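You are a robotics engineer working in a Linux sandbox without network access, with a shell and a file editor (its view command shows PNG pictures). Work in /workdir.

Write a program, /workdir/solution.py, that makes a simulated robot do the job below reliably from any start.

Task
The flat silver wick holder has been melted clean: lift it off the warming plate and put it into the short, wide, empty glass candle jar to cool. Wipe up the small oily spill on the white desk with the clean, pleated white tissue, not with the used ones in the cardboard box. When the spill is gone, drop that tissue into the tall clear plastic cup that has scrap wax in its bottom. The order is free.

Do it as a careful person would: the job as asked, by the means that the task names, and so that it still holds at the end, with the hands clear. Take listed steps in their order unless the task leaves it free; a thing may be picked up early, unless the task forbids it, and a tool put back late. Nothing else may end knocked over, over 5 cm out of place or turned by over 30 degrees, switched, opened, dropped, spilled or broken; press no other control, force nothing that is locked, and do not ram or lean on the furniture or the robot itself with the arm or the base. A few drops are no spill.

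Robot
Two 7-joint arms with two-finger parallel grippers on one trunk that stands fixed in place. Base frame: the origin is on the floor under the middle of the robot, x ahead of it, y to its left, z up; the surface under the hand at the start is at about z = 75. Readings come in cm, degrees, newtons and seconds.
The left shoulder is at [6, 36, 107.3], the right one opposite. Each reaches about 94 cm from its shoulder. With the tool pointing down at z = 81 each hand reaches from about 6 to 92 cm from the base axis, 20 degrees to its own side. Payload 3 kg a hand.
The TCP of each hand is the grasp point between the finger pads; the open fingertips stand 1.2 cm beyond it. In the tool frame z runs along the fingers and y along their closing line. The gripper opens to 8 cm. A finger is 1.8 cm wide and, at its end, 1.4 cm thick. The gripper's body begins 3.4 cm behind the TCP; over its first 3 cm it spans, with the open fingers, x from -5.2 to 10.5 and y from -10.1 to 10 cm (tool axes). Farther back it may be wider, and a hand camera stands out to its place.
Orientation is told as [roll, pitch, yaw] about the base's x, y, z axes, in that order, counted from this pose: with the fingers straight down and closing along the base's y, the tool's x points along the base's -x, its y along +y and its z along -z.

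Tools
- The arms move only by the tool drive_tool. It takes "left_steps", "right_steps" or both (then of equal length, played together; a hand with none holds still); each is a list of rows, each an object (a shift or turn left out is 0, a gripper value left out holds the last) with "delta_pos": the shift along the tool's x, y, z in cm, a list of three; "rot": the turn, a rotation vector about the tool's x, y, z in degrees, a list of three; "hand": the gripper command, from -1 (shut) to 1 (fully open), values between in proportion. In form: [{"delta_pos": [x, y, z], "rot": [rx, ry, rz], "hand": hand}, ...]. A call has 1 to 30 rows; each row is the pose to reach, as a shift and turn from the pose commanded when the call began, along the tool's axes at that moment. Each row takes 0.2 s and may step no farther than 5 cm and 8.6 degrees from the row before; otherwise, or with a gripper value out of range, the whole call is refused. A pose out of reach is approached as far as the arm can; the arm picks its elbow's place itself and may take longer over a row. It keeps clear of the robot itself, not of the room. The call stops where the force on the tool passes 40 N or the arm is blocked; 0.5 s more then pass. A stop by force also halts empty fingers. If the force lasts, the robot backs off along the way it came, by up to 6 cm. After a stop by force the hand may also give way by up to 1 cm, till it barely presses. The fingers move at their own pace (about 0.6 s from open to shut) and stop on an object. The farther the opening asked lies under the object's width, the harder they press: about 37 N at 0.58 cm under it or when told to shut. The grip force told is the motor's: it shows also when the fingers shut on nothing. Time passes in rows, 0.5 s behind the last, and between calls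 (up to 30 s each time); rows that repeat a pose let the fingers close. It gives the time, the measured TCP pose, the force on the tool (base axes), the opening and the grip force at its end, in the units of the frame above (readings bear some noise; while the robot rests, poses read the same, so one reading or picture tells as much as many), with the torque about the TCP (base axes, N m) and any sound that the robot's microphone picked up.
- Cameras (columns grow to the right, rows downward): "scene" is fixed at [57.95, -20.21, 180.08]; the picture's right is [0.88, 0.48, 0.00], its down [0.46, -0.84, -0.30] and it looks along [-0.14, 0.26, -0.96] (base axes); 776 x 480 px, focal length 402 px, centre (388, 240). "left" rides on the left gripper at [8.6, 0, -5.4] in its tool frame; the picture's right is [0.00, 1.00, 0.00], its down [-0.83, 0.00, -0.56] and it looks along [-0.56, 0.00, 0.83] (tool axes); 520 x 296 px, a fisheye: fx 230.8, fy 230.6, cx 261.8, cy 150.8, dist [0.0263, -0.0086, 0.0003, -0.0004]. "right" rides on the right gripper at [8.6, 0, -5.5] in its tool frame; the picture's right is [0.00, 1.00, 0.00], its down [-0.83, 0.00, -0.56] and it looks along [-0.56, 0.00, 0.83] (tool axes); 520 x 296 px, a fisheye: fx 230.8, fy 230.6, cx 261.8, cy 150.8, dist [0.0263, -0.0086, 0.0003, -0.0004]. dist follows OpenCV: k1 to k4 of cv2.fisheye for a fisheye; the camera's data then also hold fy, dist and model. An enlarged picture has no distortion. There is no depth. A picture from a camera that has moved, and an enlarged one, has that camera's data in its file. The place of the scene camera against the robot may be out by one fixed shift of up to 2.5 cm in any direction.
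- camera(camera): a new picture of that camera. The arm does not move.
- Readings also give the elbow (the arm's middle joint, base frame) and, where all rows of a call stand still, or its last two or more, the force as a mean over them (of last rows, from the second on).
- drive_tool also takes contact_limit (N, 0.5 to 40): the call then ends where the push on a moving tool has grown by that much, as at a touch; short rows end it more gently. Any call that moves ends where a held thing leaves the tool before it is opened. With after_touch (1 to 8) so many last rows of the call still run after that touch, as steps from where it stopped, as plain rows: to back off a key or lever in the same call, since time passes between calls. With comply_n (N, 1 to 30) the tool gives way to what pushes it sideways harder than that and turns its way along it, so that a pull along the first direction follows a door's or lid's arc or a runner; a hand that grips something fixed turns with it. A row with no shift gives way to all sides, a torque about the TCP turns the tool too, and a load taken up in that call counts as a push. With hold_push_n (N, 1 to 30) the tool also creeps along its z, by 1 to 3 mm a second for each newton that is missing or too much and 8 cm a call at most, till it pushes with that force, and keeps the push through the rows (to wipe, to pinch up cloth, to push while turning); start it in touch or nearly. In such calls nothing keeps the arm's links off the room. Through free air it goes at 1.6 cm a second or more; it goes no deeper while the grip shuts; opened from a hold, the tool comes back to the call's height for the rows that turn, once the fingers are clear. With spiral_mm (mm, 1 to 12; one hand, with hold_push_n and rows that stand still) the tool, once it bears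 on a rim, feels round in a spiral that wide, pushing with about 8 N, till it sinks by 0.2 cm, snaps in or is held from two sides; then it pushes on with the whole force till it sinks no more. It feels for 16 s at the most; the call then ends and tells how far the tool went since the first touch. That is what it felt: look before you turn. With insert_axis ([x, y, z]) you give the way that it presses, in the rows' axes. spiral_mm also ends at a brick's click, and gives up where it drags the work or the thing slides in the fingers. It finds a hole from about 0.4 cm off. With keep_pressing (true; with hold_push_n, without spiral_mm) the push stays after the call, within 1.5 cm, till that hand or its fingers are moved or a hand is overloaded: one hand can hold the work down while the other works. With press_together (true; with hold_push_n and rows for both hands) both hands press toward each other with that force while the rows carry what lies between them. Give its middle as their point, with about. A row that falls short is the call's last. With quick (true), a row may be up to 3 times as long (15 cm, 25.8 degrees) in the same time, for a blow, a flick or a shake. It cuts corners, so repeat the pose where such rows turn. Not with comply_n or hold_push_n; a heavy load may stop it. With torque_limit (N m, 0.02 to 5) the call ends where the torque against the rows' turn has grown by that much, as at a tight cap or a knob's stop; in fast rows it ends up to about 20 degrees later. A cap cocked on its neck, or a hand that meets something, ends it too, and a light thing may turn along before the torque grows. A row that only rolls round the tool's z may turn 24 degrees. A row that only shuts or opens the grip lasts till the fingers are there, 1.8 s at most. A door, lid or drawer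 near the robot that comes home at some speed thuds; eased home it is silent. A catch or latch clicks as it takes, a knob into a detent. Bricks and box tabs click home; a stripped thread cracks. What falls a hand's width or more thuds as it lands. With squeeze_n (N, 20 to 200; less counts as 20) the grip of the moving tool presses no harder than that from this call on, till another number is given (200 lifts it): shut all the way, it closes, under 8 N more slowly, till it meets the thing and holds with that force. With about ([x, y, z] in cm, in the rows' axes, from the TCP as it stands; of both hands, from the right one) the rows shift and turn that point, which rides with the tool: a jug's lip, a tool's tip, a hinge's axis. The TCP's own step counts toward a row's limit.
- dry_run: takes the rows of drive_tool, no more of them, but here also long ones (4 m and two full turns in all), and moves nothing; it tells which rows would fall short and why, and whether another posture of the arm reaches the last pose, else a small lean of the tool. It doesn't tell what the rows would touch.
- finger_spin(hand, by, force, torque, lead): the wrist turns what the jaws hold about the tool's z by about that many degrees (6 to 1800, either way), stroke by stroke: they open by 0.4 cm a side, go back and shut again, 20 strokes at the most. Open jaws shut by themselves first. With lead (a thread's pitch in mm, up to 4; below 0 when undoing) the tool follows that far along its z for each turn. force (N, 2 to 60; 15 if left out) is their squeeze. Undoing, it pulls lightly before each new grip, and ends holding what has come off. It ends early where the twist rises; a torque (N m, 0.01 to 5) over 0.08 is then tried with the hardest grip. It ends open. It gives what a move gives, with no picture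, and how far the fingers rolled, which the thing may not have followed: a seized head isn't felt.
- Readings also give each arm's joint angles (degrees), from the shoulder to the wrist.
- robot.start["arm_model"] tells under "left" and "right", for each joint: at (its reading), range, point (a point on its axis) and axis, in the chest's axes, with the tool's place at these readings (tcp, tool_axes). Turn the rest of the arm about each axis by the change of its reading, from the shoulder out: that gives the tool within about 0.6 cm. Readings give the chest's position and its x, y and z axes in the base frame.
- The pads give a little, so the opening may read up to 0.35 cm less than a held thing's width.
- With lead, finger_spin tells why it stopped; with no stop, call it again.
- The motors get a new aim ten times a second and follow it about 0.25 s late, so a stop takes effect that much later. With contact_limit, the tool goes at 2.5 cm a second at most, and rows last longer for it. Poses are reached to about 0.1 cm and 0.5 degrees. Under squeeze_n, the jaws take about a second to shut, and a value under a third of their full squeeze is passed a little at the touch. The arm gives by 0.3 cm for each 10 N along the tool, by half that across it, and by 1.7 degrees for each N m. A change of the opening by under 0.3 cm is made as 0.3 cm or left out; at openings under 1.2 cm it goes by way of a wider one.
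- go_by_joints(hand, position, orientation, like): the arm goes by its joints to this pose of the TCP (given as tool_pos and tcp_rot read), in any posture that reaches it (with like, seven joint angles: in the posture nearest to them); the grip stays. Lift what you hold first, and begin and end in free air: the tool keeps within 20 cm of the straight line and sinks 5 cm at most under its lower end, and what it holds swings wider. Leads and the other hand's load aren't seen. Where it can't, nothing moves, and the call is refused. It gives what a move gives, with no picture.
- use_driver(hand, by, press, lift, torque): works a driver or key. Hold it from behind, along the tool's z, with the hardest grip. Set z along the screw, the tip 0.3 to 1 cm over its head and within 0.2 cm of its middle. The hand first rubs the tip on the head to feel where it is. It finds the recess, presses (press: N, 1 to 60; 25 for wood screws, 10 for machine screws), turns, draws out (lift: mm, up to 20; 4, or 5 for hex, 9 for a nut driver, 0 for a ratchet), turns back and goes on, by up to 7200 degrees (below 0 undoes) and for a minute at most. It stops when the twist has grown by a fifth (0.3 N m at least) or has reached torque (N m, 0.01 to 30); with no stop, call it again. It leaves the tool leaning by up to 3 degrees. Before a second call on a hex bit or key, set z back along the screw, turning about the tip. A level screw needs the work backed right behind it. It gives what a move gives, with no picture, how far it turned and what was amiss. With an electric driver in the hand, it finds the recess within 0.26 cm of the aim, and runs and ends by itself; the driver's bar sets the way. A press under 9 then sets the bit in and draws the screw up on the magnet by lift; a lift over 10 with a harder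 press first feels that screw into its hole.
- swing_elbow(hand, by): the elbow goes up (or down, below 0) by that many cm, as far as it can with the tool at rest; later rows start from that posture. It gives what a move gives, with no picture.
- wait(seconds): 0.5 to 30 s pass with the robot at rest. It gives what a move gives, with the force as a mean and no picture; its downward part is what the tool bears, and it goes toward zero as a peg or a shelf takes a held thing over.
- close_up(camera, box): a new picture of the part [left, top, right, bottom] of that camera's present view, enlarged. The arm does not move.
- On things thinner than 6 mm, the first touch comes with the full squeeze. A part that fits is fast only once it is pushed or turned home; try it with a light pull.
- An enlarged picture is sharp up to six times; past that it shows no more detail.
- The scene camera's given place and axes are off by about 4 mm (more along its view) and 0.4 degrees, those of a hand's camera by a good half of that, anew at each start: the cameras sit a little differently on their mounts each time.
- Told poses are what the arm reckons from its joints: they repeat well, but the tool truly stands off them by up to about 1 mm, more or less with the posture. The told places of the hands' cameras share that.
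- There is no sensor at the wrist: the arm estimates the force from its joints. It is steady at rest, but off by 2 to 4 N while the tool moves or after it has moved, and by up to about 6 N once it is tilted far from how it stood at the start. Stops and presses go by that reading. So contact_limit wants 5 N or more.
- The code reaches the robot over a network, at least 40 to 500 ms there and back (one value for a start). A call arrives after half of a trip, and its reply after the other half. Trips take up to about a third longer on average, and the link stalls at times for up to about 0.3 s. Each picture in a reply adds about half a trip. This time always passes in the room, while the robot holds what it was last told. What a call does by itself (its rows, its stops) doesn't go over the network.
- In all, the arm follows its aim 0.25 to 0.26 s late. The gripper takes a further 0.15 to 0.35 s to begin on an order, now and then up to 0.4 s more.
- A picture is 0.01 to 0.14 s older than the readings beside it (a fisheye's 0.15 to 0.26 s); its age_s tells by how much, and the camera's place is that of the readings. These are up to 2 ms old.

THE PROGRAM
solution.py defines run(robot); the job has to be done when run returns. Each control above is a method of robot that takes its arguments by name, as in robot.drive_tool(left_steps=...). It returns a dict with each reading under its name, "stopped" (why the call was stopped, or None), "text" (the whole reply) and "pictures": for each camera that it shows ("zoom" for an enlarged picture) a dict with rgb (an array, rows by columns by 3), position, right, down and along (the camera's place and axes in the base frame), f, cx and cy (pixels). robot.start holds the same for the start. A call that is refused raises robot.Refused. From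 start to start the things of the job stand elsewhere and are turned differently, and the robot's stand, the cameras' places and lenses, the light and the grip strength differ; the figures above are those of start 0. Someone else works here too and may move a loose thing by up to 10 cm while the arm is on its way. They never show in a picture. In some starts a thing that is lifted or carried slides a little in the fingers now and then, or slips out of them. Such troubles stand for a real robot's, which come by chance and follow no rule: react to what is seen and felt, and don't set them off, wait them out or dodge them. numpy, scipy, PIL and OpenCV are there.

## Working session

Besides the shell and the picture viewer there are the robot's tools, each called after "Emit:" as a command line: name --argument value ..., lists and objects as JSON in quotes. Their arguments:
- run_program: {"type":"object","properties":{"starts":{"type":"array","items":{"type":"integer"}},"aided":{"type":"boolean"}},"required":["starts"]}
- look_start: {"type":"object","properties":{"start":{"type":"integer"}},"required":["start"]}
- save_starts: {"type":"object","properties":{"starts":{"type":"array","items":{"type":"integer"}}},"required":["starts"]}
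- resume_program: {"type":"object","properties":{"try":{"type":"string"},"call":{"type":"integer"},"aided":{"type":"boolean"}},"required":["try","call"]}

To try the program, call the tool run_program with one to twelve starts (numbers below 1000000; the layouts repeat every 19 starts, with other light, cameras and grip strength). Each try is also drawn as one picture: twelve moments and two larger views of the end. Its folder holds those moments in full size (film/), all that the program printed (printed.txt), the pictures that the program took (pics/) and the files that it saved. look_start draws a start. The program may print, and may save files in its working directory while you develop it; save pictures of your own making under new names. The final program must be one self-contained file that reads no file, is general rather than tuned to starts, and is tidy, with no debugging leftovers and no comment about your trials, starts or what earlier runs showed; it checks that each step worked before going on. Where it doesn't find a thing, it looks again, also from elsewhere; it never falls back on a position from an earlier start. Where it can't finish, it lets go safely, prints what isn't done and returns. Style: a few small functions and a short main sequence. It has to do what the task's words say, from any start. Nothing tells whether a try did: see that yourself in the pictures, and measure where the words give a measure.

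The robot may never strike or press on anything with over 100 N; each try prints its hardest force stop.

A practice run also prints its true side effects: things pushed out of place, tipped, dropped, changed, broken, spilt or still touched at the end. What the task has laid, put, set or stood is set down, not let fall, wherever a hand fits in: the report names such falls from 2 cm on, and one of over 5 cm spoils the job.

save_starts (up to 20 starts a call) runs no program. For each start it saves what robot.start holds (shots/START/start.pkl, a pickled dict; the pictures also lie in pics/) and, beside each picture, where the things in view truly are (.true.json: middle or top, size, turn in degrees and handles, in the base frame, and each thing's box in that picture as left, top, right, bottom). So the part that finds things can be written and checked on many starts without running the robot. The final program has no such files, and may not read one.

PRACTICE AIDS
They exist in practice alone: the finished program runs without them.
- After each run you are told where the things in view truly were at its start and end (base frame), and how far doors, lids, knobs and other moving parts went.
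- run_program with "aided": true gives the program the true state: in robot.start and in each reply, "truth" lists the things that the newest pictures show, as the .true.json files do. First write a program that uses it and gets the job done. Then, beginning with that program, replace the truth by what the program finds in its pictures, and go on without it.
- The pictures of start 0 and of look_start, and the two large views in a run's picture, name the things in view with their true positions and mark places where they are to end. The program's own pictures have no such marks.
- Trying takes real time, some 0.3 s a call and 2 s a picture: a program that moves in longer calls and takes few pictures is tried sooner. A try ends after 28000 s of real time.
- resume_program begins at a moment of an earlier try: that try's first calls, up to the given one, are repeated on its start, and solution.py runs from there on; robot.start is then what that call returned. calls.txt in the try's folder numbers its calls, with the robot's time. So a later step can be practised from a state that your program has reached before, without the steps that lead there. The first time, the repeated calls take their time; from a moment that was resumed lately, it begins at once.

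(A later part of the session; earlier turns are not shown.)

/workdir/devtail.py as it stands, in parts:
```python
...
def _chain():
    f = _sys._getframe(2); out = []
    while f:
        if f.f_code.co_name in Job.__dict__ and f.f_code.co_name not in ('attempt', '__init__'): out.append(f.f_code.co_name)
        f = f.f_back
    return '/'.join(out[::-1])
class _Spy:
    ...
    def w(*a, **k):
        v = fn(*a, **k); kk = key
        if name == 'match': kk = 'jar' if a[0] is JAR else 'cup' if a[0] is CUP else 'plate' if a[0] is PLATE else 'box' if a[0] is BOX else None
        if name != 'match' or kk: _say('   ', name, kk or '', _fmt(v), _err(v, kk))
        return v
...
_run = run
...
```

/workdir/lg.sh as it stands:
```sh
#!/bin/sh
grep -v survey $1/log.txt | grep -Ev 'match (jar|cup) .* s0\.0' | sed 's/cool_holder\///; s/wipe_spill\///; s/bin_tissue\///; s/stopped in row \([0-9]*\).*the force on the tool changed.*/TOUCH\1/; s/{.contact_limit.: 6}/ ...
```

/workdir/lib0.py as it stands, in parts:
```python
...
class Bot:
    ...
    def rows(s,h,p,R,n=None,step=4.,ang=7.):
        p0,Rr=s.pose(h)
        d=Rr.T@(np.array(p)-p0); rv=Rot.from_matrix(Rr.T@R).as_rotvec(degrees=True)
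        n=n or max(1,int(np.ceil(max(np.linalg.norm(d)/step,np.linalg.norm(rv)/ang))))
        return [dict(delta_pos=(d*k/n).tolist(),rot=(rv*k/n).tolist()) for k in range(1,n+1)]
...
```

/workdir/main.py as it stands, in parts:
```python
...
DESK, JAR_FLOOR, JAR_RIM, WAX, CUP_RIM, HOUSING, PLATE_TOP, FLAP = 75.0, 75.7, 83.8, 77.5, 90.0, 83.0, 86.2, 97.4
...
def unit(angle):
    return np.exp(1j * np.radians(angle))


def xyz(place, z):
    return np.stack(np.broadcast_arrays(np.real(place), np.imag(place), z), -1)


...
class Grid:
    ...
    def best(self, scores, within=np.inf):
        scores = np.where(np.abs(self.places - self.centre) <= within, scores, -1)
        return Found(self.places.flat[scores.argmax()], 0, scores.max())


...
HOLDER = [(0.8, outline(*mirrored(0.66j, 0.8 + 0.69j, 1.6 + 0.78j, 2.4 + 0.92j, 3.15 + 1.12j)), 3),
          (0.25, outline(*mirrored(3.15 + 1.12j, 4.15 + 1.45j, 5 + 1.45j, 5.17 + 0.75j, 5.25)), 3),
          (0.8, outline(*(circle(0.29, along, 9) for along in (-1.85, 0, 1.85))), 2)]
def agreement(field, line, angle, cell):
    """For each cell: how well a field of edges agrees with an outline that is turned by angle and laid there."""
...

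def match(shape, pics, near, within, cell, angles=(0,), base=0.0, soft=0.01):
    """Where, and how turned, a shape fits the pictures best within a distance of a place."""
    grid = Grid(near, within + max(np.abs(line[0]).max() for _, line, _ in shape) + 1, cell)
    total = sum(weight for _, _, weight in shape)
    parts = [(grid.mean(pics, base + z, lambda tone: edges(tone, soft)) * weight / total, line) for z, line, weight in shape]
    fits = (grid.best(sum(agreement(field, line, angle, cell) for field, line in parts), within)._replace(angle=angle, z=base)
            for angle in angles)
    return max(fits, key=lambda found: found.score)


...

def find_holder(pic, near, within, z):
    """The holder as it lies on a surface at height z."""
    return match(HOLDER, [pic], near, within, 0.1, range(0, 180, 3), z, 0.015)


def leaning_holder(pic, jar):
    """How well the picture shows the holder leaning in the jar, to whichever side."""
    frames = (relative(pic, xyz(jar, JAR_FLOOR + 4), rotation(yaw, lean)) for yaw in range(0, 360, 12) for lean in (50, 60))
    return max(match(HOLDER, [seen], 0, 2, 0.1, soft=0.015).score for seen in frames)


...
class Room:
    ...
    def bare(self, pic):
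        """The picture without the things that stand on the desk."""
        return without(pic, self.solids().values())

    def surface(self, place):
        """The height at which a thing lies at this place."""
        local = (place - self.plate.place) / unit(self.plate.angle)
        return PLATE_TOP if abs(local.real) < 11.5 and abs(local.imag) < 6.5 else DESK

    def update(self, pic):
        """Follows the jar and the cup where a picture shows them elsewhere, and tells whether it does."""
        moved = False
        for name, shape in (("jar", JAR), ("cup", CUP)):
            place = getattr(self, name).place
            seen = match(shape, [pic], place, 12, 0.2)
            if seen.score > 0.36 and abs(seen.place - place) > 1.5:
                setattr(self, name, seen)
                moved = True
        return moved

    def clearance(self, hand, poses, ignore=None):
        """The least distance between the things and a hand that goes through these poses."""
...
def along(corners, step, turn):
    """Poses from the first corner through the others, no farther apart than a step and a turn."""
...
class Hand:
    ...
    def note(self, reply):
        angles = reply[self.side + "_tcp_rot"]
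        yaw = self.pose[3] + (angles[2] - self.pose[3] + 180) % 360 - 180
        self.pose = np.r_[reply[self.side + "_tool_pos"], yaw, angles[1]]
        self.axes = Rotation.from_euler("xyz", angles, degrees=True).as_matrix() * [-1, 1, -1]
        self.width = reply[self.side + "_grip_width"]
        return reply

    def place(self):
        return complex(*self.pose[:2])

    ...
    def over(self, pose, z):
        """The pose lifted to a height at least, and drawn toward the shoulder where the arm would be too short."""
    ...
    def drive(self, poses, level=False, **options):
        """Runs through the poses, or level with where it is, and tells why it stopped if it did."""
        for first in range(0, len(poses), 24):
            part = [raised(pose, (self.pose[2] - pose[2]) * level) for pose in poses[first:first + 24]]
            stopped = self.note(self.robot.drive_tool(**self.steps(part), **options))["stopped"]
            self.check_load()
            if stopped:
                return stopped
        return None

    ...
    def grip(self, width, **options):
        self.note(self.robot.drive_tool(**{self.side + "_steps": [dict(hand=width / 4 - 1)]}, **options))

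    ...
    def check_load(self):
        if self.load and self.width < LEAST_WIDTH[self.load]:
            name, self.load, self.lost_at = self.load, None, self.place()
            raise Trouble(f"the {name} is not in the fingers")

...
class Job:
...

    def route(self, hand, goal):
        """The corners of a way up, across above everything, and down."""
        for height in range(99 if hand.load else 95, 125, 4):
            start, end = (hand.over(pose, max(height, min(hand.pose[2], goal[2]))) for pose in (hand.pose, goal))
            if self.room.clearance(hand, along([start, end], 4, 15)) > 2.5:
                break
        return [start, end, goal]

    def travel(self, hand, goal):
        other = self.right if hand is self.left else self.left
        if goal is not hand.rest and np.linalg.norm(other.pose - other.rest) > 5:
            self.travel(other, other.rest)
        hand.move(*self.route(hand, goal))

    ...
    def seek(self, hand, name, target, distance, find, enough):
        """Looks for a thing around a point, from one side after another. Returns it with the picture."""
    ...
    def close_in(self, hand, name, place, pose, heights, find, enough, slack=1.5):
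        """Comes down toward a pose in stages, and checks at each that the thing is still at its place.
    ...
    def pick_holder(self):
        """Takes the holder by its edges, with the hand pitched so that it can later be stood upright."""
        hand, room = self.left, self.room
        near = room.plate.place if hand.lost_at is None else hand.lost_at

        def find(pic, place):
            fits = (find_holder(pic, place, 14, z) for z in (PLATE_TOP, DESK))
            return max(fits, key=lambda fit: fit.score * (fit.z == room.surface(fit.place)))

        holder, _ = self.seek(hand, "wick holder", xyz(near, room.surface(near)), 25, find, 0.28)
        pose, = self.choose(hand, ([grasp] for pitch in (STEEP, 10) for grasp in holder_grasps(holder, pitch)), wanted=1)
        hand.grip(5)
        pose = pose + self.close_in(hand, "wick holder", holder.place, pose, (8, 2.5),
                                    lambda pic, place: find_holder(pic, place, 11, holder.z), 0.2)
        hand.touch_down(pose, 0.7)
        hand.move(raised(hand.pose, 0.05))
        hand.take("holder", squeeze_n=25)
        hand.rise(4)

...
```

View /workdir/viz/m.png

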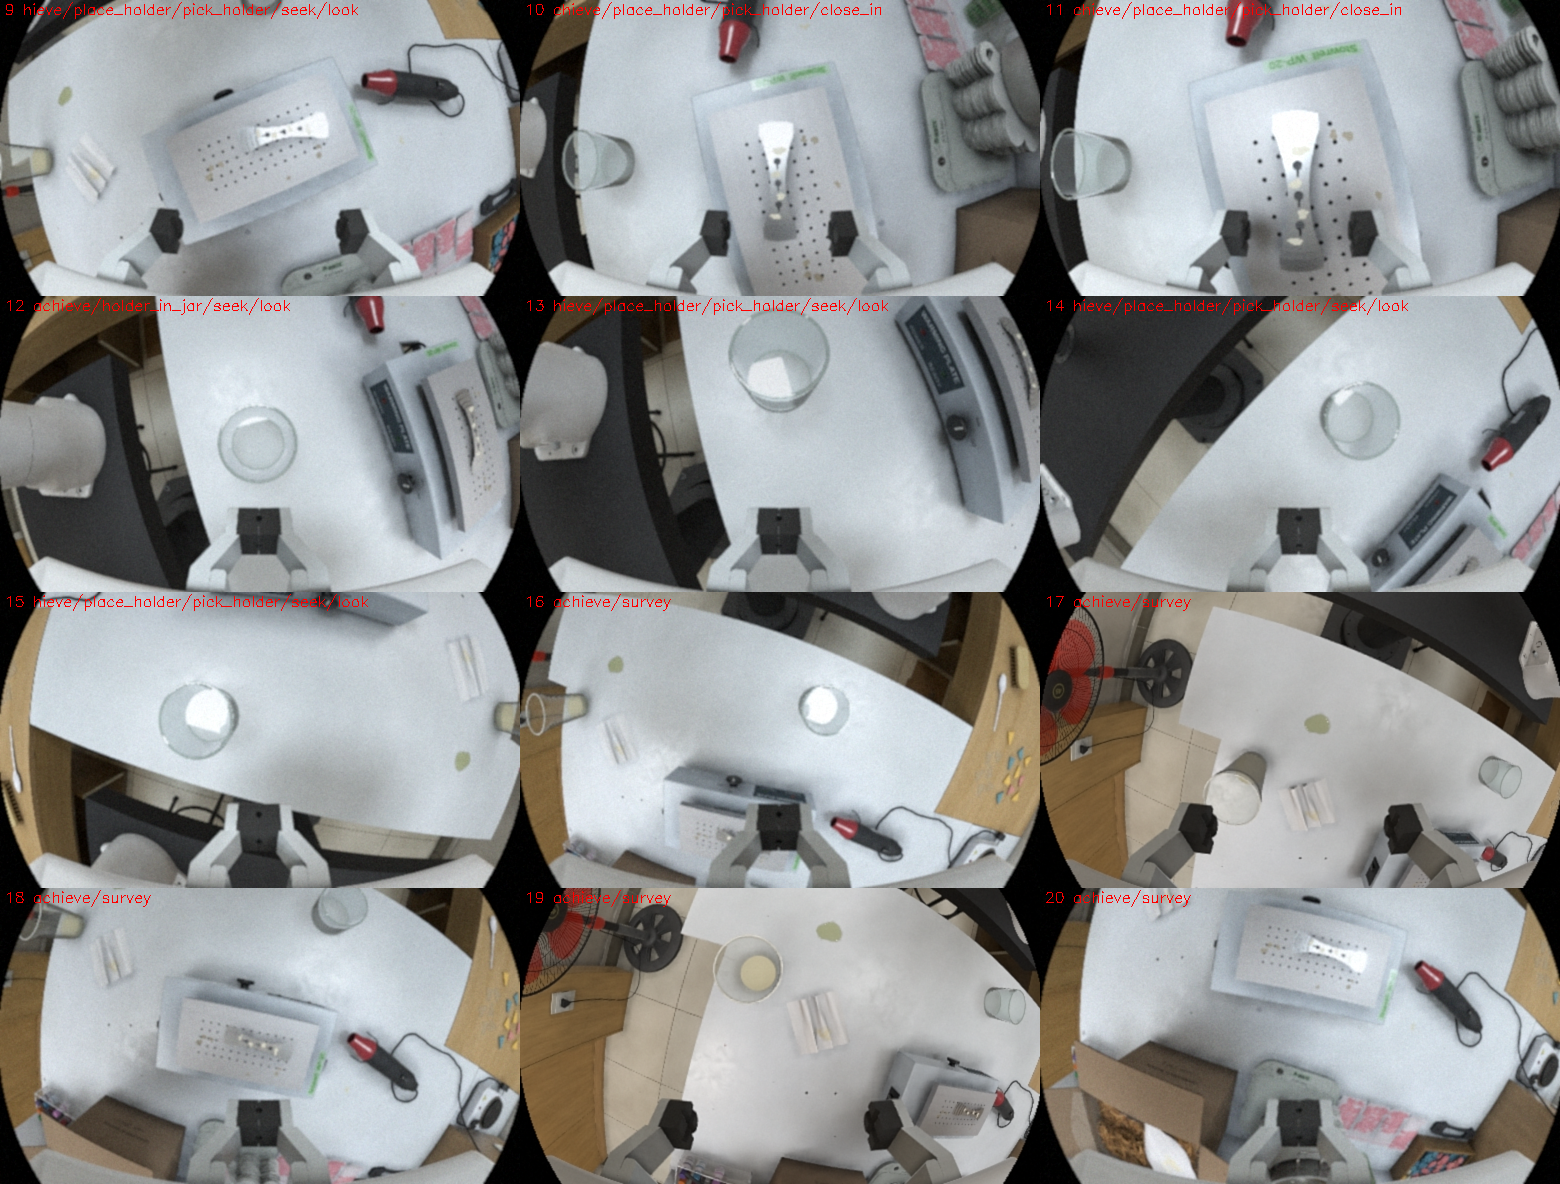

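```bash
cd /workdir && W=210 ./lg.sh runs/016_start12 | awk '/tissue_in_cup/{f=1} f' | head -24;  W=150 ./lg.sh runs/016_start42 | grep -E "hold_push|oily|cup_cont|leaning"; for s in 44 14 12; do W=150 ./lg.sh runs/016_start$s | grep -E "oily|cup_cont|leaning|relay|squeeze"; done
```

```text
116 achieve/tissue_in_cup/seek/look/choose dry: right : row 3 (row 3: the arm is stretched; short by 15.6 cm and 0.0 degrees; no clear posture reaches the la
117 achieve/tissue_in_cup/seek/look/choose dry: right : row 3 (row 3: the arm is stretched; short by 12.1 cm and 0.0 degrees; no clear posture reaches the la
118 achieve/tissue_in_cup/seek/look/choose dry: right : row 3 (row 3: the arm is stretched; short by 16.4 cm and 0.0 degrees; no clear posture reaches the la
119 achieve/tissue_in_cup/seek/look/choose dry: right : row 4 (row 4: the arm is stretched; short by 6.6 cm and 0.0 degrees; no clear posture reaches the las
120 achieve/tissue_in_cup/seek/look/choose dry: right : row 4 (row 4: the arm is stretched; short by 14.3 cm and 0.0 degrees; no clear posture reaches the la
 moved tissue [53.5, -15.1, 94.7] -> [85.1, -19.9, 99.6]
122 197s achieve/tissue_in_cup/seek/look/travel right 18 [85.19, -19.77, 100.82] [ 0 12 120] w 0.22 8.8 F [ 1 -1 0] 
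124 picture 22 achieve/tissue_in_cup/seek/look
 match jar (42.6,-15.6) a0 s0.11 err 11.5
 match cup (88.8,-25.6) a0 s0.52 err 0.1
 match cup (88.6,-25.7) a0 s0.53 err 0.1
 cup_contents 0.0 0.0 
125 achieve/drop_tissue/choose dry: right : row 2, 3, 4, 5, 6 (row 2: the arm is stretched; short by 1.5 cm and 25.0 degrees; no clear posture re
126 achieve/drop_tissue/choose dry: right : row 2, 3, 4, 5, 6 (row 2: the arm is stretched; short by 1.5 cm and 29.0 degrees; no clear posture re
127 achieve/drop_tissue/choose dry: right : row 2, 3, 4, 5, 6 (row 2: the arm is stretched; short by 1.3 cm and 19.0 degrees; no clear posture re
128 achieve/drop_tissue/choose dry: right : row 2, 3, 4, 5, 6, 7 (row 2: the arm is stretched; short by 1.2 cm and 25.0 degrees; no clear posture
129 achieve/drop_tissue/choose dry: right : row 2, 3, 4, 5 (row 2: the arm is stretched; short by 2.2 cm and 26.0 degrees; no clear posture reach
130 achieve/drop_tissue/choose dry: right : row 2, 3, 4, 5, 6, 7 (row 2: the arm is stretched; short by 1.3 cm and 31.0 degrees; no clear posture
131 achieve/drop_tissue/choose dry: right : row 2, 3, 4, 5 (row 2: the arm is stretched; short by 1.6 cm and 16.0 degrees; no clear posture reach
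132 achieve/drop_tissue/choose dry: right : row 2, 3, 4, 5, 6, 7 (row 2: the arm is stretched; short by 1.3 cm and 33.0 degrees; no clear posture
133 achieve/drop_tissue/choose dry: right : row 2, 4, 5 (row 2: the arm is stretched; short by 0.5 cm and 4.0 degrees; no clear posture reaches t
134 achieve/drop_tissue/choose dry: right : row 2, 3, 4, 5, 6, 7, 8 (row 2: the arm is stretched; short by 1.0 cm and 29.0 degrees; no clear post
135 achieve/drop_tissue/choose dry: right : row 3, 4 (row 3: the arm is stretched; short by 4.1 cm and 0.0 degrees; no clear posture reaches the 
136 achieve/drop_tissue/choose dry: right : row 3, 4 (row 3: the arm is stretched; short by 4.1 cm and 0.0 degrees; no clear posture reaches the 
 leaning_holder 0.124056324 
 leaning_holder 0.11726865 
 leaning_holder 0.11826277 
 leaning_holder 0.10820705 
 leaning_holder 0.10599783 
 leaning_holder 0.11106683 
 leaning_holder 0.11336564 
 leaning_holder 0.10848418 
 oily_cells 1560 cells at 41.9-16.9j 
366 586s achieve/wipe right 24 {'hold_push_n': 5} [38.72, -20.32, 76.3] [ 0 0 -20] w 0.23 6.7 F [ 3 -1 4] 
367 592s achieve/wipe right 24 {'hold_push_n': 5} [41.97, -21.49, 76.31] [ 0 0 -20] w 0.23 6.2 F [-1 0 4] 
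368 597s achieve/wipe right 24 {'hold_push_n': 5} [42.39, -18.68, 76.33] [ 0 0 -20] w 0.23 6.5 F [-1 -5 5] 
369 599s achieve/wipe right 6 {'hold_push_n': 5} [44.23, -12.93, 76.29] [ 0 0 -20] w 0.23 6.9 F [-1 -3 4] 
 oily_cells 1421 cells at 41.8-15.5j 
379 620s achieve/wipe right 24 {'hold_push_n': 5} [40.05, -16.1, 76.33] [ 0 0 -20] w 0.23 6.6 F [-1 5 7] 
380 625s achieve/wipe right 24 {'hold_push_n': 5} [44.9, -14.07, 76.31] [ 0 0 -20] w 0.23 6.5 F [1 3 7] 
381 630s achieve/wipe right 24 {'hold_push_n': 5} [43.13, -13.32, 76.33] [ 0 0 -20] w 0.23 6.3 F [1 3 4] 
382 633s achieve/wipe right 7 {'hold_push_n': 5} [40.76, -19.74, 76.35] [ 0 0 -20] w 0.23 6.3 F [1 2 4] 
 oily_cells 0 cells 
 oily_cells 0 cells 
 cup_contents 0.0 0.0 
 cup_contents 0.7 0.0 
46 60s achieve/place_holder/pick_holder left 1 {'squeeze_n': 25} [70.22, 21.9, 87.7] [ 0 38 -15] w 1.74 26.9 F [1 0 0] 
 leaning_holder 0.33594978 
 oily_cells 1578 cells at 47.0-17.4j 
 oily_cells 1110 cells at 46.1-17.1j 
 oily_cells 0 cells 
 oily_cells 0 cells 
 cup_contents 0.0 0.0 
 cup_contents 0.78 0.0 
48 71s achieve/place_holder/pick_holder left 1 {'squeeze_n': 25} [69.34, 23.67, 87.73] [ 0 38 12] w 1.69 26.2 F [ 0 1 -2] 
 leaning_holder 0.20815748 
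 oily_cells 1505 cells at 47.1-16.9j 
 oily_cells 477 cells at 45.2-17.8j 
 oily_cells 0 cells 
 oily_cells 0 cells 
 cup_contents 0.0 0.0 
 cup_contents 0.59 0.0 
48 64s achieve/place_holder/pick_holder left 1 {'squeeze_n': 25} [70.23, 27.05, 87.76] [ 0 38 9] w 1.65 22.7 F [0 3 1] 
 leaning_holder 0.40555686 
 oily_cells 1633 cells at 47.1-17.1j 
 oily_cells 288 cells at 47.3-18.8j 
 oily_cells 0 cells 
 oily_cells 0 cells 
 cup_contents 0.0 0.0 
 cup_contents 0.0 0.0 
 cup_contents 0.0 0.0 
 cup_contents 0.0 0.0 
 cup_contents 0.0 0.0 
 cup_contents 0.0 0.0 
 cup_contents 0.0 0.0 
 cup_contents 0.0 0.0 
 cup_contents 0.0 0.0 
 cup_contents 0.0 0.0 
```

```bash
cd /workdir && python3 - <<'E'
s=open('main.py').read()
def rep(a,b):
    global s
    assert s.count(a)==1,(s.count(a),a)
    s=s.replace(a,b)
a=s.index("    def route("); b=s.index("    def travel(")
s=s[:a]+'''    def route(self, hand, goal):
        """The corners of a way up, across above everything, and down."""
        for height in range(99 if hand.load else 95, 125, 4):
            ends = [hand.over(pose, max(height, min(hand.pose[2], goal[2]))) for pose in (hand.pose, goal)]
            across = [hand.over(pose, 0) for pose in ends[:1] + along(ends, 18, 28)]
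            if self.room.clearance(hand, along(across, 4, 15)) > 2.5:
                break
        return [*across, goal]

'''+s[b:]
rep('''            self.check_load()
            if stopped:
                return stopped''','''            if stopped and self.load:
                self.note(self.robot.wait(seconds=1))
            self.check_load()
            if stopped:
                return stopped''')
rep('''def match(shape, pics, near, within, cell, angles=(0,), base=0.0, soft=0.01):
    """Where, and how turned, a shape fits the pictures best within a distance of a place."""''','''def match(shape, pics, near, within, cell, angles=(0,), base=0.0, soft=0.01, possible=np.isfinite):
    """Where, and how turned, a shape fits the pictures best, among the possible places within a distance of one."""''')
rep('''    fits = (grid.best(sum(agreement(field, line, angle, cell) for field, line in parts), within)._replace(angle=angle, z=base)
            for angle in angles)
    return max(fits, key=lambda found: found.score)''','''    open_to_it = possible(grid.places)
    fits = (grid.best(open_to_it * sum(agreement(field, line, angle, cell) for field, line in parts), within)
            ._replace(angle=angle, z=base) for angle in angles)
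    return max(fits, key=lambda found: found.score)''')
a=s.index("def find_holder"); b=s.index("def leaning_holder")
s=s[:a]+'''def find_holder(pic, near, room):
    """The holder as it lies on the plate or on the desk."""
    fits = (match(HOLDER, [seen], near, 14, 0.1, range(0, 180, 3), z, 0.015, possible)
            for seen, z, possible in ((pic, PLATE_TOP, room.on_plate), (room.bare(pic), DESK, room.on_desk)))
    return max(fits, key=lambda found: found.score)


'''+s[b:]
a=s.index("    def surface("); b=s.index("    def update(")
s=s[:a]+'''    def on_plate(self, places):
        local = (places - self.plate.place) / unit(self.plate.angle)
        return (np.abs(local.real) < 11) & (np.abs(local.imag) < 6)

'''+s[b:]
rep('''        near = room.plate.place if hand.lost_at is None else hand.lost_at

        def find(pic, place):
            fits = (find_holder(pic, place, 14, z) for z in (PLATE_TOP, DESK))
            return max(fits, key=lambda fit: fit.score * (fit.z == room.surface(fit.place)))

        holder, _ = self.seek(hand, "wick holder", xyz(near, room.surface(near)), 25, find, 0.28)
''','''        near, hand.lost_at = room.plate.place if hand.lost_at is None else hand.lost_at, None

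        def find(pic, place):
            return find_holder(pic, place, room)

        hand.grip(5)
        holder, _ = self.seek(hand, "wick holder", xyz(near, PLATE_TOP if room.on_plate(near) else DESK), 25, find, 0.28)
        hand.lost_at = holder.place
''')
rep('''        hand.grip(5)
        pose = pose + self.close_in(hand, "wick holder", holder.place, pose, (8, 2.5),
                                    lambda pic, place: find_holder(pic, place, 11, holder.z), 0.2)
''','''        pose = pose + self.close_in(hand, "wick holder", holder.place, pose, (8, 2.5), find, 0.2)
''')
open('main.py','w').write(s)
E
cat > inj.py <<'E'

# ================= dev: forced drops
import random as _rnd
class _Drop:
    def __init__(s, r, plan): s._r = r; s.start = r.start; s.Refused = r.Refused; s.plan = plan; s.w = {}
    def __getattr__(s, name): return getattr(s._r, name)
    def drive_tool(s, **kw):
        h = 'left' if 'left_steps' in kw else 'right'; rows = kw[h + '_steps']; ch = _chain()
        if s.plan and ch.endswith(s.plan[0][0]) and 'hand' not in rows[0] and 0.1 < s.w.get(h, 0) < 3:
            _, frac = s.plan.pop(0)
            kw[h + '_steps'] = rows[:max(1, int(len(rows) * frac))]
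            s._r.drive_tool(**kw)
            if h == 'right' and 'hold_push_n' in kw: s._r.drive_tool(right_steps=[dict(delta_pos=[0, 0, -1], hand=.5), dict(delta_pos=[0, 0, -4], hand=.5)])
            s._r.drive_tool(**{h + '_steps': [dict(hand=.2)] * 4})
            rep = dict(s._r.drive_tool(**{h + '_steps': [dict(hand=-1)]})); rep['stopped'] = 'FORCED DROP'
        else: rep = s._r.drive_tool(**kw)
        s.w[h] = rep[h + '_grip_width']
        return rep
def run(robot):
    rnd = _rnd.Random(str(robot.start['left_tool_pos']) + SALT)
    try: _run(_Spy(_Drop(robot, PLAN(rnd))))
    finally: _pk.dump(_LOG, open('log.pkl', 'wb'))
E
cat > inj.sh <<'E'
#!/bin/sh
# usage: inj.sh "python list expr using r" salt
(cat main.py devtail.py; echo "PLAN = lambda r: $1"; echo "SALT = '$2'"; echo "$3"; cat inj.py) > solution.py && python3 -m py_compile solution.py && echo built
E
chmod +x inj.sh
sed -i "s/if f.f_code.co_name in Job.__dict__ and/if f.f_code.co_name in Job.__dict__ and/" devtail.py
./inj.sh "[('place_holder/close_in/travel', r.uniform(.45,.8)), (r.choice(['achieve/wipe','tissue_in_cup/seek/look/travel']), r.uniform(.4,.7))]" a "ATTEMPTS = 5"
```

```text
built
```

Emit:
run_program --starts '[12,11,3,7,9,16]' --aided true

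```text
start 12: the program ran to its end; ended at 293 s after 197 calls; force stops 0; side effects: tissue was laid on the spill, not wiped over it; picture: runs/017_start12/film.png
truly, at the start (base frame, cm): waxy wick holder middle [68.7, 26.9, 86.6], turned 8.0 degrees; empty candle jar middle [38.3, -5.0, 79.4], turned -48.0 degrees; tissue middle [63.9, -12.7, 75.5], its own corners [[56.7, -11.7, 75.0], [62.5, -19.8, 75.2], [71.1, -13.8, 75.4], [65.1, -5.5, 75.0]], 85% lying open; plastic cup middle [88.7, -25.7, 82.5], turned -110.0 degrees; warming plate dial middle [60.2, 17.5, 79.5], turned to 0.0 degrees (shut 0.0, open 210.0); warming plate middle [69.1, 20.1, 80.6], turned -82.0 degrees
truly, at the end (base frame, cm): waxy wick holder middle [37.8, -5.0, 80.3], turned 2.0 degrees; empty candle jar middle [38.4, -4.9, 79.4], turned -47.0 degrees; tissue middle [54.1, -13.0, 75.7], its own corners [[53.9, -19.1, 75.0], [58.9, -16.4, 75.2], [55.7, -7.6, 76.0], [48.2, -10.4, 75.0]], 55% lying open; plastic cup middle [88.7, -25.7, 82.5], turned -110.0 degrees; heat gun switch middle [65.8, 54.0, 80.3], turned to -0.0 degrees (shut 0.0, open 24.0); heat gun cord middle [69.9, 75.1, 94.7]; heat gun middle [65.0, 50.2, 77.4], turned -103.0 degrees
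truly, parts that move: warming plate dial turns from 0 (shut) to 210 (open) degrees: 0 at the start, 0 to 0 on the way, 0 at the end; warming plate switch turns from 0 (shut) to 24 (open) degrees: -0 at the start, -0 to -0 on the way, -0 at the end; front box flap turns from 0 (shut) to 200 (open) degrees: 181.1 at the start, 181.1 to 181.1 on the way, 181.1 at the end; heat gun switch turns from 0 (shut) to 24 (open) degrees: -0 at the start, -0 to -0 on the way, -0 at the end; tare key slides from 0 (shut) to 2 (open) mm: -0 at the start, -0 to -0 on the way, -0 at the end; right box flap turns from 0 (shut) to 200 (open) degrees: 136.1 at the start, 136.1 to 136.1 on the way, 136.1 at the end; left box flap turns from 0 (shut) to 200 (open) degrees: 158.1 at the start, 158.1 to 158.1 on the way, 158.1 at the end
Looking again: the holder is not in the fingers
Looking again: the holder is not in the fingers
Looking again: the tissue is not in the fingers
Looking again: the tissue is no longer where it was
Looking again: the tissue is no longer where it was
Looking again: the tissue is no longer where it was
Not done: the spill is not wiped up
Not done: the tissue is not in the cup

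start 11: the program ran to its end; ended at 316 s after 231 calls; force stops 0; side effects: none; picture: runs/017_start11/film.png
truly, at the start (base frame, cm): waxy wick holder middle [71.0, 15.7, 86.6], turned -58.0 degrees; empty candle jar middle [36.1, -0.3, 79.4], turned 53.0 degrees; tissue middle [63.9, -12.7, 75.5], its own corners [[56.7, -11.7, 75.0], [62.5, -19.8, 75.2], [71.1, -13.8, 75.4], [65.1, -5.5, 75.0]], 85% lying open; plastic cup middle [88.5, -28.3, 82.5], turned -124.0 degrees; warming plate dial middle [60.2, 17.5, 79.5], turned to 0.0 degrees (shut 0.0, open 210.0); warming plate middle [69.1, 20.1, 80.6], turned -82.0 degrees; warming plate switch middle [71.8, 5.5, 80.6], turned to -0.0 degrees (shut 0.0, open 24.0); front box flap middle [92.1, 3.1, 97.4], turned to 181.1 degrees (shut 0.0, open 200.0)
truly, at the end (base frame, cm): waxy wick holder middle [60.0, -14.6, 75.4], turned 96.0 degrees; empty candle jar middle [36.1, -0.3, 79.4], turned 53.0 degrees; tissue middle [64.0, -12.9, 75.4], its own corners [[56.6, -11.6, 75.0], [62.6, -20.0, 75.5], [71.2, -13.9, 75.4], [65.3, -5.7, 75.1]], 86% lying open; plastic cup middle [88.5, -28.3, 82.5], turned -124.0 degrees; heat gun switch middle [65.8, 54.0, 80.3], turned to -0.0 degrees (shut 0.0, open 24.0); heat gun cord middle [69.9, 75.1, 94.7]; heat gun middle [65.0, 50.2, 77.4], turned -103.0 degrees
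truly, parts that move: warming plate dial turns from 0 (shut) to 210 (open) degrees: 0 at the start, 0 to 0 on the way, 0 at the end; warming plate switch turns from 0 (shut) to 24 (open) degrees: -0 at the start, -0 to -0 on the way, -0 at the end; front box flap turns from 0 (shut) to 200 (open) degrees: 181.1 at the start, 181.1 to 181.1 on the way, 181.1 at the end; heat gun switch turns from 0 (shut) to 24 (open) degrees: -0 at the start, -0 to -0 on the way, -0 at the end; left box flap turns from 0 (shut) to 200 (open) degrees: 158.1 at the start, 158.1 to 158.1 on the way, 158.1 at the end; tare key slides from 0 (shut) to 2 (open) mm: -0 at the start, -0 to -0 on the way, -0 at the end; right box flap turns from 0 (shut) to 200 (open) degrees: 136.1 at the start, 136.1 to 136.1 on the way, 136.1 at the end
Looking again: the holder is not in the fingers
Looking again: the wick holder is not to be seen
Looking again: the wick holder is not to be seen
Looking again: the wick holder is not to be seen
Looking again: the place of the spill is hidden
Looking again: the place of the spill is hidden
Looking again: the place of the spill is hidden
Looking again: the place of the spill is hidden
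Looking again: the place of the spill is hidden
Not done: the wick holder is not in the jar
Not done: the spill is not wiped up
Not done: the tissue is not in the cup

start 3: the program ran to its end; ended at 425 s after 287 calls; force stops 0; side effects: none; picture: runs/017_start3/film.png
truly, at the start (base frame, cm): waxy wick holder middle [62.0, 26.6, 86.6], turned 4.0 degrees; empty candle jar middle [33.1, 8.0, 79.4], turned -28.0 degrees; tissue middle [58.9, -12.7, 75.5], its own corners [[51.7, -11.7, 75.0], [57.5, -19.8, 75.2], [66.1, -13.8, 75.4], [60.1, -5.5, 75.0]], 85% lying open; plastic cup middle [67.0, -24.5, 82.5], turned 171.0 degrees; warming plate dial middle [55.2, 17.5, 79.5], turned to 0.0 degrees (shut 0.0, open 210.0); warming plate middle [64.1, 20.1, 80.6], turned -82.0 degrees; warming plate switch middle [66.8, 5.5, 80.6], turned to -0.0 degrees (shut 0.0, open 24.0); front box flap middle [87.1, 3.1, 97.4], turned to 181.1 degrees (shut 0.0, open 200.0); right box flap middle [100.5, -10.9, 100.2], turned to 136.1 degrees (shut 0.0, open 200.0)
truly, at the end (base frame, cm): waxy wick holder middle [33.2, 7.9, 79.6], turned 17.0 degrees; empty candle jar middle [33.5, 8.0, 79.4], turned -28.0 degrees; tissue middle [56.6, -22.0, 75.7], its own corners [[55.0, -19.1, 77.3], [62.0, -21.5, 75.1], [57.9, -25.9, 76.0], [53.3, -23.3, 76.4]], 33% lying open; plastic cup middle [67.0, -24.5, 82.5], turned 171.0 degrees; heat gun switch middle [60.8, 54.0, 80.3], turned to -0.0 degrees (shut 0.0, open 24.0); heat gun cord middle [64.9, 75.1, 94.7]; heat gun middle [60.0, 50.2, 77.4], turned -103.0 degrees
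truly, parts that move: warming plate dial turns from 0 (shut) to 210 (open) degrees: 0 at the start, 0 to 0 on the way, 0 at the end; warming plate switch turns from 0 (shut) to 24 (open) degrees: -0 at the start, -0 to -0 on the way, -0 at the end; front box flap turns from 0 (shut) to 200 (open) degrees: 181.1 at the start, 181.1 to 181.1 on the way, 181.1 at the end; right box flap turns from 0 (shut) to 200 (open) degrees: 136.1 at the start, 136.1 to 136.1 on the way, 136.1 at the end; heat gun switch turns from 0 (shut) to 24 (open) degrees: -0 at the start, -0 to -0 on the way, -0 at the end; left box flap turns from 0 (shut) to 200 (open) degrees: 158.1 at the start, 158.1 to 158.1 on the way, 158.1 at the end; tare key slides from 0 (shut) to 2 (open) mm: -0 at the start, -0 to -0 on the way, -0 at the end
Looking again: the holder is not in the fingers
Looking again: the tissue is not in the fingers
Looking again: the tissue is not to be seen
Looking again: the tissue is not to be seen
Looking again: the tissue is not to be seen
Not done: the tissue is not in the cup

start 7: the program ran to its end; ended at 283 s after 171 calls; force stops 0; side effects: none; picture: runs/017_start7/film.png
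truly, at the start (base frame, cm): waxy wick holder middle [65.6, 16.1, 86.6], turned 27.0 degrees; empty candle jar middle [33.1, 5.0, 79.4], turned 178.0 degrees; tissue middle [58.9, -12.7, 75.5], its own corners [[51.7, -11.7, 75.0], [57.5, -19.8, 75.2], [66.1, -13.8, 75.4], [60.1, -5.5, 75.0]], 85% lying open; plastic cup middle [74.6, -7.8, 82.5], turned -120.0 degrees; warming plate dial middle [55.2, 17.5, 79.5], turned to 0.0 degrees (shut 0.0, open 210.0); warming plate middle [64.1, 20.1, 80.6], turned -82.0 degrees; warming plate switch middle [66.8, 5.5, 80.6], turned to -0.0 degrees (shut 0.0, open 24.0); front box flap middle [87.1, 3.1, 97.4], turned to 181.1 degrees (shut 0.0, open 200.0); heat gun middle [60.0, 50.2, 77.4], turned -103.0 degrees
truly, at the end (base frame, cm): waxy wick holder middle [49.2, 11.1, 75.4], turned -18.0 degrees; empty candle jar middle [33.1, 5.0, 79.4], turned 178.0 degrees; tissue middle [74.5, -7.7, 78.3], its own corners [[74.0, -5.0, 78.3], [72.1, -8.0, 77.4], [75.5, -5.2, 77.7], [74.9, -7.8, 80.2]], 16% lying open; plastic cup middle [74.6, -7.8, 82.5], turned -120.0 degrees; heat gun switch middle [60.8, 54.0, 80.3], turned to -0.0 degrees (shut 0.0, open 24.0); heat gun cord middle [64.9, 75.1, 94.7]; heat gun middle [60.0, 50.2, 77.4], turned -103.0 degrees
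truly, parts that move: warming plate dial turns from 0 (shut) to 210 (open) degrees: 0 at the start, 0 to 0 on the way, 0 at the end; warming plate switch turns from 0 (shut) to 24 (open) degrees: -0 at the start, -0 to -0 on the way, -0 at the end; front box flap turns from 0 (shut) to 200 (open) degrees: 181.1 at the start, 181.1 to 181.1 on the way, 181.1 at the end; heat gun switch turns from 0 (shut) to 24 (open) degrees: -0 at the start, -0 to -0 on the way, -0 at the end; left box flap turns from 0 (shut) to 200 (open) degrees: 158.1 at the start, 158.1 to 158.1 on the way, 158.1 at the end; right box flap turns from 0 (shut) to 200 (open) degrees: 136.1 at the start, 136.1 to 136.1 on the way, 136.1 at the end; tare key slides from 0 (shut) to 2 (open) mm: -0 at the start, -0 to -0 on the way, -0 at the end
Looking again: the holder is not in the fingers
Looking again: the left hand has no clear way
Looking again: the left hand has no clear way
Looking again: the left hand has no clear way
Looking again: the right hand did not get there (FORCED DROP)
Not done: the wick holder is not in the jar

start 9: the program ran to its end; ended at 215 s after 166 calls; force stops 0; side effects: wick holder was dropped, not set down; tissue was laid on the spill, not wiped over it; picture: runs/017_start9/film.png
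truly, at the start (base frame, cm): waxy wick holder middle [68.1, 22.5, 86.6], turned 49.0 degrees; empty candle jar middle [48.7, 34.0, 79.4], turned -36.0 degrees; tissue middle [63.9, -12.7, 75.5], its own corners [[56.7, -11.7, 75.0], [62.5, -19.8, 75.2], [71.1, -13.8, 75.4], [65.1, -5.5, 75.0]], 85% lying open; plastic cup middle [77.6, -19.4, 82.5], turned 48.0 degrees; warming plate middle [69.1, 20.1, 80.6], turned -82.0 degrees; warming plate dial middle [60.2, 17.5, 79.5], turned to 0.0 degrees (shut 0.0, open 210.0); heat gun middle [65.0, 50.2, 77.4], turned -103.0 degrees; heat gun switch middle [65.8, 54.1, 80.3], turned to -0.0 degrees (shut 0.0, open 24.0); warming plate switch middle [71.8, 5.6, 80.6], turned to -0.0 degrees (shut 0.0, open 24.0); front box flap middle [92.1, 3.1, 97.4], turned to 181.1 degrees (shut 0.0, open 200.0)
truly, at the end (base frame, cm): waxy wick holder middle [55.8, 28.4, 75.4], turned 70.0 degrees; empty candle jar middle [48.7, 34.0, 79.4], turned -36.0 degrees; tissue middle [53.8, -12.3, 75.6], its own corners [[47.5, -13.7, 75.0], [52.7, -18.0, 75.2], [59.8, -11.5, 75.9], [54.7, -6.2, 75.0]], 56% lying open; plastic cup middle [77.6, -19.4, 82.5], turned 48.0 degrees; heat gun switch middle [65.8, 54.1, 80.3], turned to -0.0 degrees (shut 0.0, open 24.0); heat gun cord middle [69.8, 75.1, 94.7]; heat gun middle [65.0, 50.2, 77.4], turned -103.0 degrees
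truly, parts that move: warming plate dial turns from 0 (shut) to 210 (open) degrees: 0 at the start, 0 to 0 on the way, 0 at the end; heat gun switch turns from 0 (shut) to 24 (open) degrees: -0 at the start, -0 to -0 on the way, -0 at the end; warming plate switch turns from 0 (shut) to 24 (open) degrees: -0 at the start, -0 to -0 on the way, -0 at the end; front box flap turns from 0 (shut) to 200 (open) degrees: 181.1 at the start, 181.1 to 181.1 on the way, 181.1 at the end; left box flap turns from 0 (shut) to 200 (open) degrees: 158.1 at the start, 158.1 to 158.1 on the way, 158.1 at the end; tare key slides from 0 (shut) to 2 (open) mm: -0 at the start, -0 to -0 on the way, -0 at the end; right box flap turns from 0 (shut) to 200 (open) degrees: 136.1 at the start, 136.1 to 136.1 on the way, 136.1 at the end
Looking again: the holder is not in the fingers
Looking again: the left hand has no clear way
Looking again: the left hand has no clear way
Looking again: the left hand has no clear way
Looking again: the tissue is not in the fingers
Looking again: the tissue is no longer where it was
Looking again: the tissue is no longer where it was
Looking again: the tissue is no longer where it was
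Not done: the wick holder is not in the jar
Not done: the spill is not wiped up
Not done: the tissue is not in the cup

start 16: the program ran to its end; ended at 432 s after 280 calls; force stops 0; side effects: none; picture: runs/017_start16/film.png
truly, at the start (base frame, cm): waxy wick holder middle [64.9, 15.2, 86.6], turned -149.0 degrees; empty candle jar middle [46.3, 14.5, 79.4], turned -81.0 degrees; tissue middle [58.9, -12.7, 75.5], its own corners [[51.7, -11.7, 75.0], [57.5, -19.8, 75.2], [66.1, -13.8, 75.4], [60.1, -5.5, 75.0]], 85% lying open; plastic cup middle [78.8, -29.2, 82.5], turned 150.0 degrees; warming plate dial middle [55.2, 17.5, 79.5], turned to 0.0 degrees (shut 0.0, open 210.0); warming plate middle [64.1, 20.1, 80.6], turned -82.0 degrees; front box flap middle [87.1, 3.1, 97.4], turned to 181.1 degrees (shut 0.0, open 200.0)
truly, at the end (base frame, cm): waxy wick holder middle [51.3, 14.1, 75.4], turned -80.0 degrees; empty candle jar middle [46.3, 14.5, 79.4], turned -81.0 degrees; tissue middle [49.2, -19.1, 75.6], its own corners [[47.8, -21.7, 75.0], [47.3, -20.9, 75.0], [45.7, -17.4, 75.4], [48.8, -19.4, 76.9]], 23% lying open; plastic cup middle [78.8, -29.2, 82.5], turned 150.0 degrees; heat gun switch middle [60.8, 54.1, 80.3], turned to -0.0 degrees (shut 0.0, open 24.0); heat gun cord middle [64.8, 75.1, 94.7]; heat gun middle [60.0, 50.2, 77.4], turned -103.0 degrees
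truly, parts that move: warming plate dial turns from 0 (shut) to 210 (open) degrees: 0 at the start, 0 to 0 on the way, 0 at the end; front box flap turns from 0 (shut) to 200 (open) degrees: 181.1 at the start, 181.1 to 181.1 on the way, 181.1 at the end; heat gun switch turns from 0 (shut) to 24 (open) degrees: -0 at the start, -0 to -0 on the way, -0 at the end; left box flap turns from 0 (shut) to 200 (open) degrees: 158.1 at the start, 158.1 to 158.1 on the way, 158.1 at the end; warming plate switch turns from 0 (shut) to 24 (open) degrees: -0 at the start, -0 to -0 on the way, -0 at the end; right box flap turns from 0 (shut) to 200 (open) degrees: 136.1 at the start, 136.1 to 136.1 on the way, 136.1 at the end; tare key slides from 0 (shut) to 2 (open) mm: -0 at the start, -0 to -0 on the way, -0 at the end
Looking again: the holder is not in the fingers
Looking again: the left hand has no clear way
Looking again: the left hand has no clear way
Looking again: the left hand has no clear way
Looking again: the tissue is not in the fingers
Looking again: the tissue is not to be seen
Looking again: the tissue is not to be seen
Looking again: the tissue is not to be seen
Not done: the wick holder is not in the jar
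Not done: the tissue is not in the cup
```

```bash
cd /workdir && for s in 11 7 9 16; do echo "== $s"; W=170 ./lg.sh runs/017_start$s | awk '/FORCED/{f=1} f' | grep -Ev "match (jar|cup)|moved tissue|dry:" | head -16; done
```

```text
== 11
50 79s achieve/place_holder/close_in/travel left 20 [49.84, 5.6, 98.92] [ 0 -3 -59] w 0.0 0.1 F [1 0 0] FORCED DROP 
!!! Looking again: the holder is not in the fingers
53 82s achieve/holder_in_jar/seek/look/travel left 7 [38.95, -2.97, 96.6] [ 0 34 -45] w 0.0 0.0 F [2 0 0] 
55 picture 12 achieve/holder_in_jar/seek/look
 leaning_holder 0.07166531 
56 86s achieve/place_holder/pick_holder left 1 [38.97, -2.96, 96.61] [ 0 34 -45] w 4.97 0.0 F [1 0 0] 
58 88s achieve/place_holder/pick_holder/seek/look/travel left 5 [52.81, 2.77, 90.66] [ 0 34 -45] w 4.97 0.1 F [ 2 -2 1] 
60 picture 13 achieve/place_holder/pick_holder/seek/look
 find_holder holder (57.9,12.3) a99 s0.06 z75.0 err 27.0
62 97s achieve/place_holder/pick_holder/seek/look/travel left 10 [50.14, 5.64, 97.08] [ 0 24 16] w 4.97 0.1 F [ 1 1 -1] 
64 picture 14 achieve/place_holder/pick_holder/seek/look
 find_holder holder (58.0,9.4) a111 s0.06 z75.0 err 24.1
66 108s achieve/place_holder/pick_holder/seek/look/travel left 21 [49.73, 5.3, 97.09] [ 0 24 -105] w 4.97 0.1 F [2 0 1] 
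68 picture 15 achieve/place_holder/pick_holder/seek/look
 find_holder holder (58.4,9.9) a108 s0.07 z75.0 err 24.5
!!! Looking again: the wick holder is not to be seen
== 7
48 83s achieve/place_holder/close_in/travel left 17 [50.9, 10.99, 99.04] [ 0 10 -152] w 0.0 0.1 F [ 0 -2 1] FORCED DROP 
!!! Looking again: the holder is not in the fingers
51 86s achieve/holder_in_jar/seek/look/travel left 6 [29.38, 3.79, 96.47] [ 0 34 -165] w 0.0 0.0 F [ 0 -1 1] 
53 picture 12 achieve/holder_in_jar/seek/look
 leaning_holder 0.07978946 
54 90s achieve/place_holder/pick_holder left 1 [29.45, 3.76, 96.5] [ 0 34 -165] w 5.0 0.0 F [ 0 -1 1] 
56 92s achieve/place_holder/pick_holder/seek/look/travel left 7 [47.01, 9.94, 90.8] [ 0 34 -165] w 5.0 0.0 F [-1 0 1] 
58 picture 13 achieve/place_holder/pick_holder/seek/look
 find_holder holder (49.1,11.3) a162 s0.47 z75.0 err 0.2
!!! Looking again: the left hand has no clear way
60 99s achieve/holder_in_jar/seek/look/travel left 7 [28.73, 4.11, 96.58] [ 0 34 -165] w 5.0 0.0 F [0 1 0] 
62 picture 14 achieve/holder_in_jar/seek/look
 leaning_holder 0.072707884 
63 102s achieve/place_holder/pick_holder left 1 [28.79, 4.08, 96.56] [ 0 34 -165] w 5.0 0.1 F [0 1 0] 
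65 104s achieve/place_holder/pick_holder/seek/look/travel left 5 [45.24, 10.13, 90.64] [ 0 34 -165] w 5.0 0.0 F [-1 -1 1] 
67 picture 15 achieve/place_holder/pick_holder/seek/look
== 9
51 80s achieve/place_holder/close_in/travel left 20 [55.9, 28.19, 98.98] [ 0 -3 -107] w 0.0 13.7 F [ 0 -1 -1] FORCED DROP 
!!! Looking again: the holder is not in the fingers
54 83s achieve/holder_in_jar/seek/look/travel left 6 [47.55, 29.79, 96.54] [ 0 34 -105] w 0.0 13.5 F [0 2 1] 
56 picture 12 achieve/holder_in_jar/seek/look
 leaning_holder 0.14493759 
57 87s achieve/place_holder/pick_holder left 1 [47.56, 29.76, 96.54] [ 0 34 -105] w 5.02 0.1 F [0 2 1] 
59 88s achieve/place_holder/pick_holder/seek/look/travel left 4 [54.8, 24.18, 90.66] [ 0 34 -105] w 5.02 0.1 F [-1 1 0] 
61 picture 13 achieve/place_holder/pick_holder/seek/look
 find_holder holder (55.8,28.2) a72 s0.48 z75.0 err 0.2
!!! Looking again: the left hand has no clear way
63 94s achieve/holder_in_jar/seek/look/travel left 4 [47.72, 29.66, 96.53] [ 0 34 -105] w 5.02 0.1 F [-2 2 2] 
65 picture 14 achieve/holder_in_jar/seek/look
 leaning_holder 0.14505118 
66 98s achieve/place_holder/pick_holder left 1 [47.7, 29.66, 96.57] [ 0 34 -105] w 5.02 0.1 F [-2 2 2] 
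68 99s achieve/place_holder/pick_holder/seek/look/travel left 4 [54.72, 24.11, 90.84] [ 0 34 -105] w 5.02 0.0 F [0 2 2] 
70 picture 15 achieve/place_holder/pick_holder/seek/look
== 16
49 89s achieve/place_holder/close_in/travel left 24 [56.27, 14.18, 98.98] [ 0 8 -102] w 0.0 19.3 F [0 0 1] FORCED DROP 
!!! Looking again: the holder is not in the fingers
52 92s achieve/holder_in_jar/seek/look/travel left 4 [45.2, 10.55, 96.54] [ 0 34 -105] w 0.0 18.5 F [1 1 1] 
54 picture 12 achieve/holder_in_jar/seek/look
 leaning_holder 0.08184394 
55 96s achieve/place_holder/pick_holder left 1 [45.14, 10.55, 96.51] [ 0 34 -105] w 4.98 0.0 F [2 0 2] 
57 98s achieve/place_holder/pick_holder/seek/look/travel left 4 [55.25, 10.2, 90.75] [ 0 34 -105] w 4.98 0.0 F [0 0 2] 
59 picture 13 achieve/place_holder/pick_holder/seek/look
 find_holder holder (51.3,14.4) a99 s0.47 z75.0 err 0.3
!!! Looking again: the left hand has no clear way
61 105s achieve/holder_in_jar/seek/look/travel left 4 [44.99, 10.76, 96.44] [ 0 34 -105] w 4.98 0.0 F [2 1 2] 
63 picture 14 achieve/holder_in_jar/seek/look
 leaning_holder 0.081551135 
64 109s achieve/place_holder/pick_holder left 1 [45.02, 10.74, 96.45] [ 0 34 -105] w 4.98 0.0 F [1 0 2] 
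66 110s achieve/place_holder/pick_holder/seek/look/travel left 3 [50.2, 10.39, 90.78] [ 0 34 -105] w 4.98 0.0 F [1 1 2] 
68 picture 15 achieve/place_holder/pick_holder/seek/look
```

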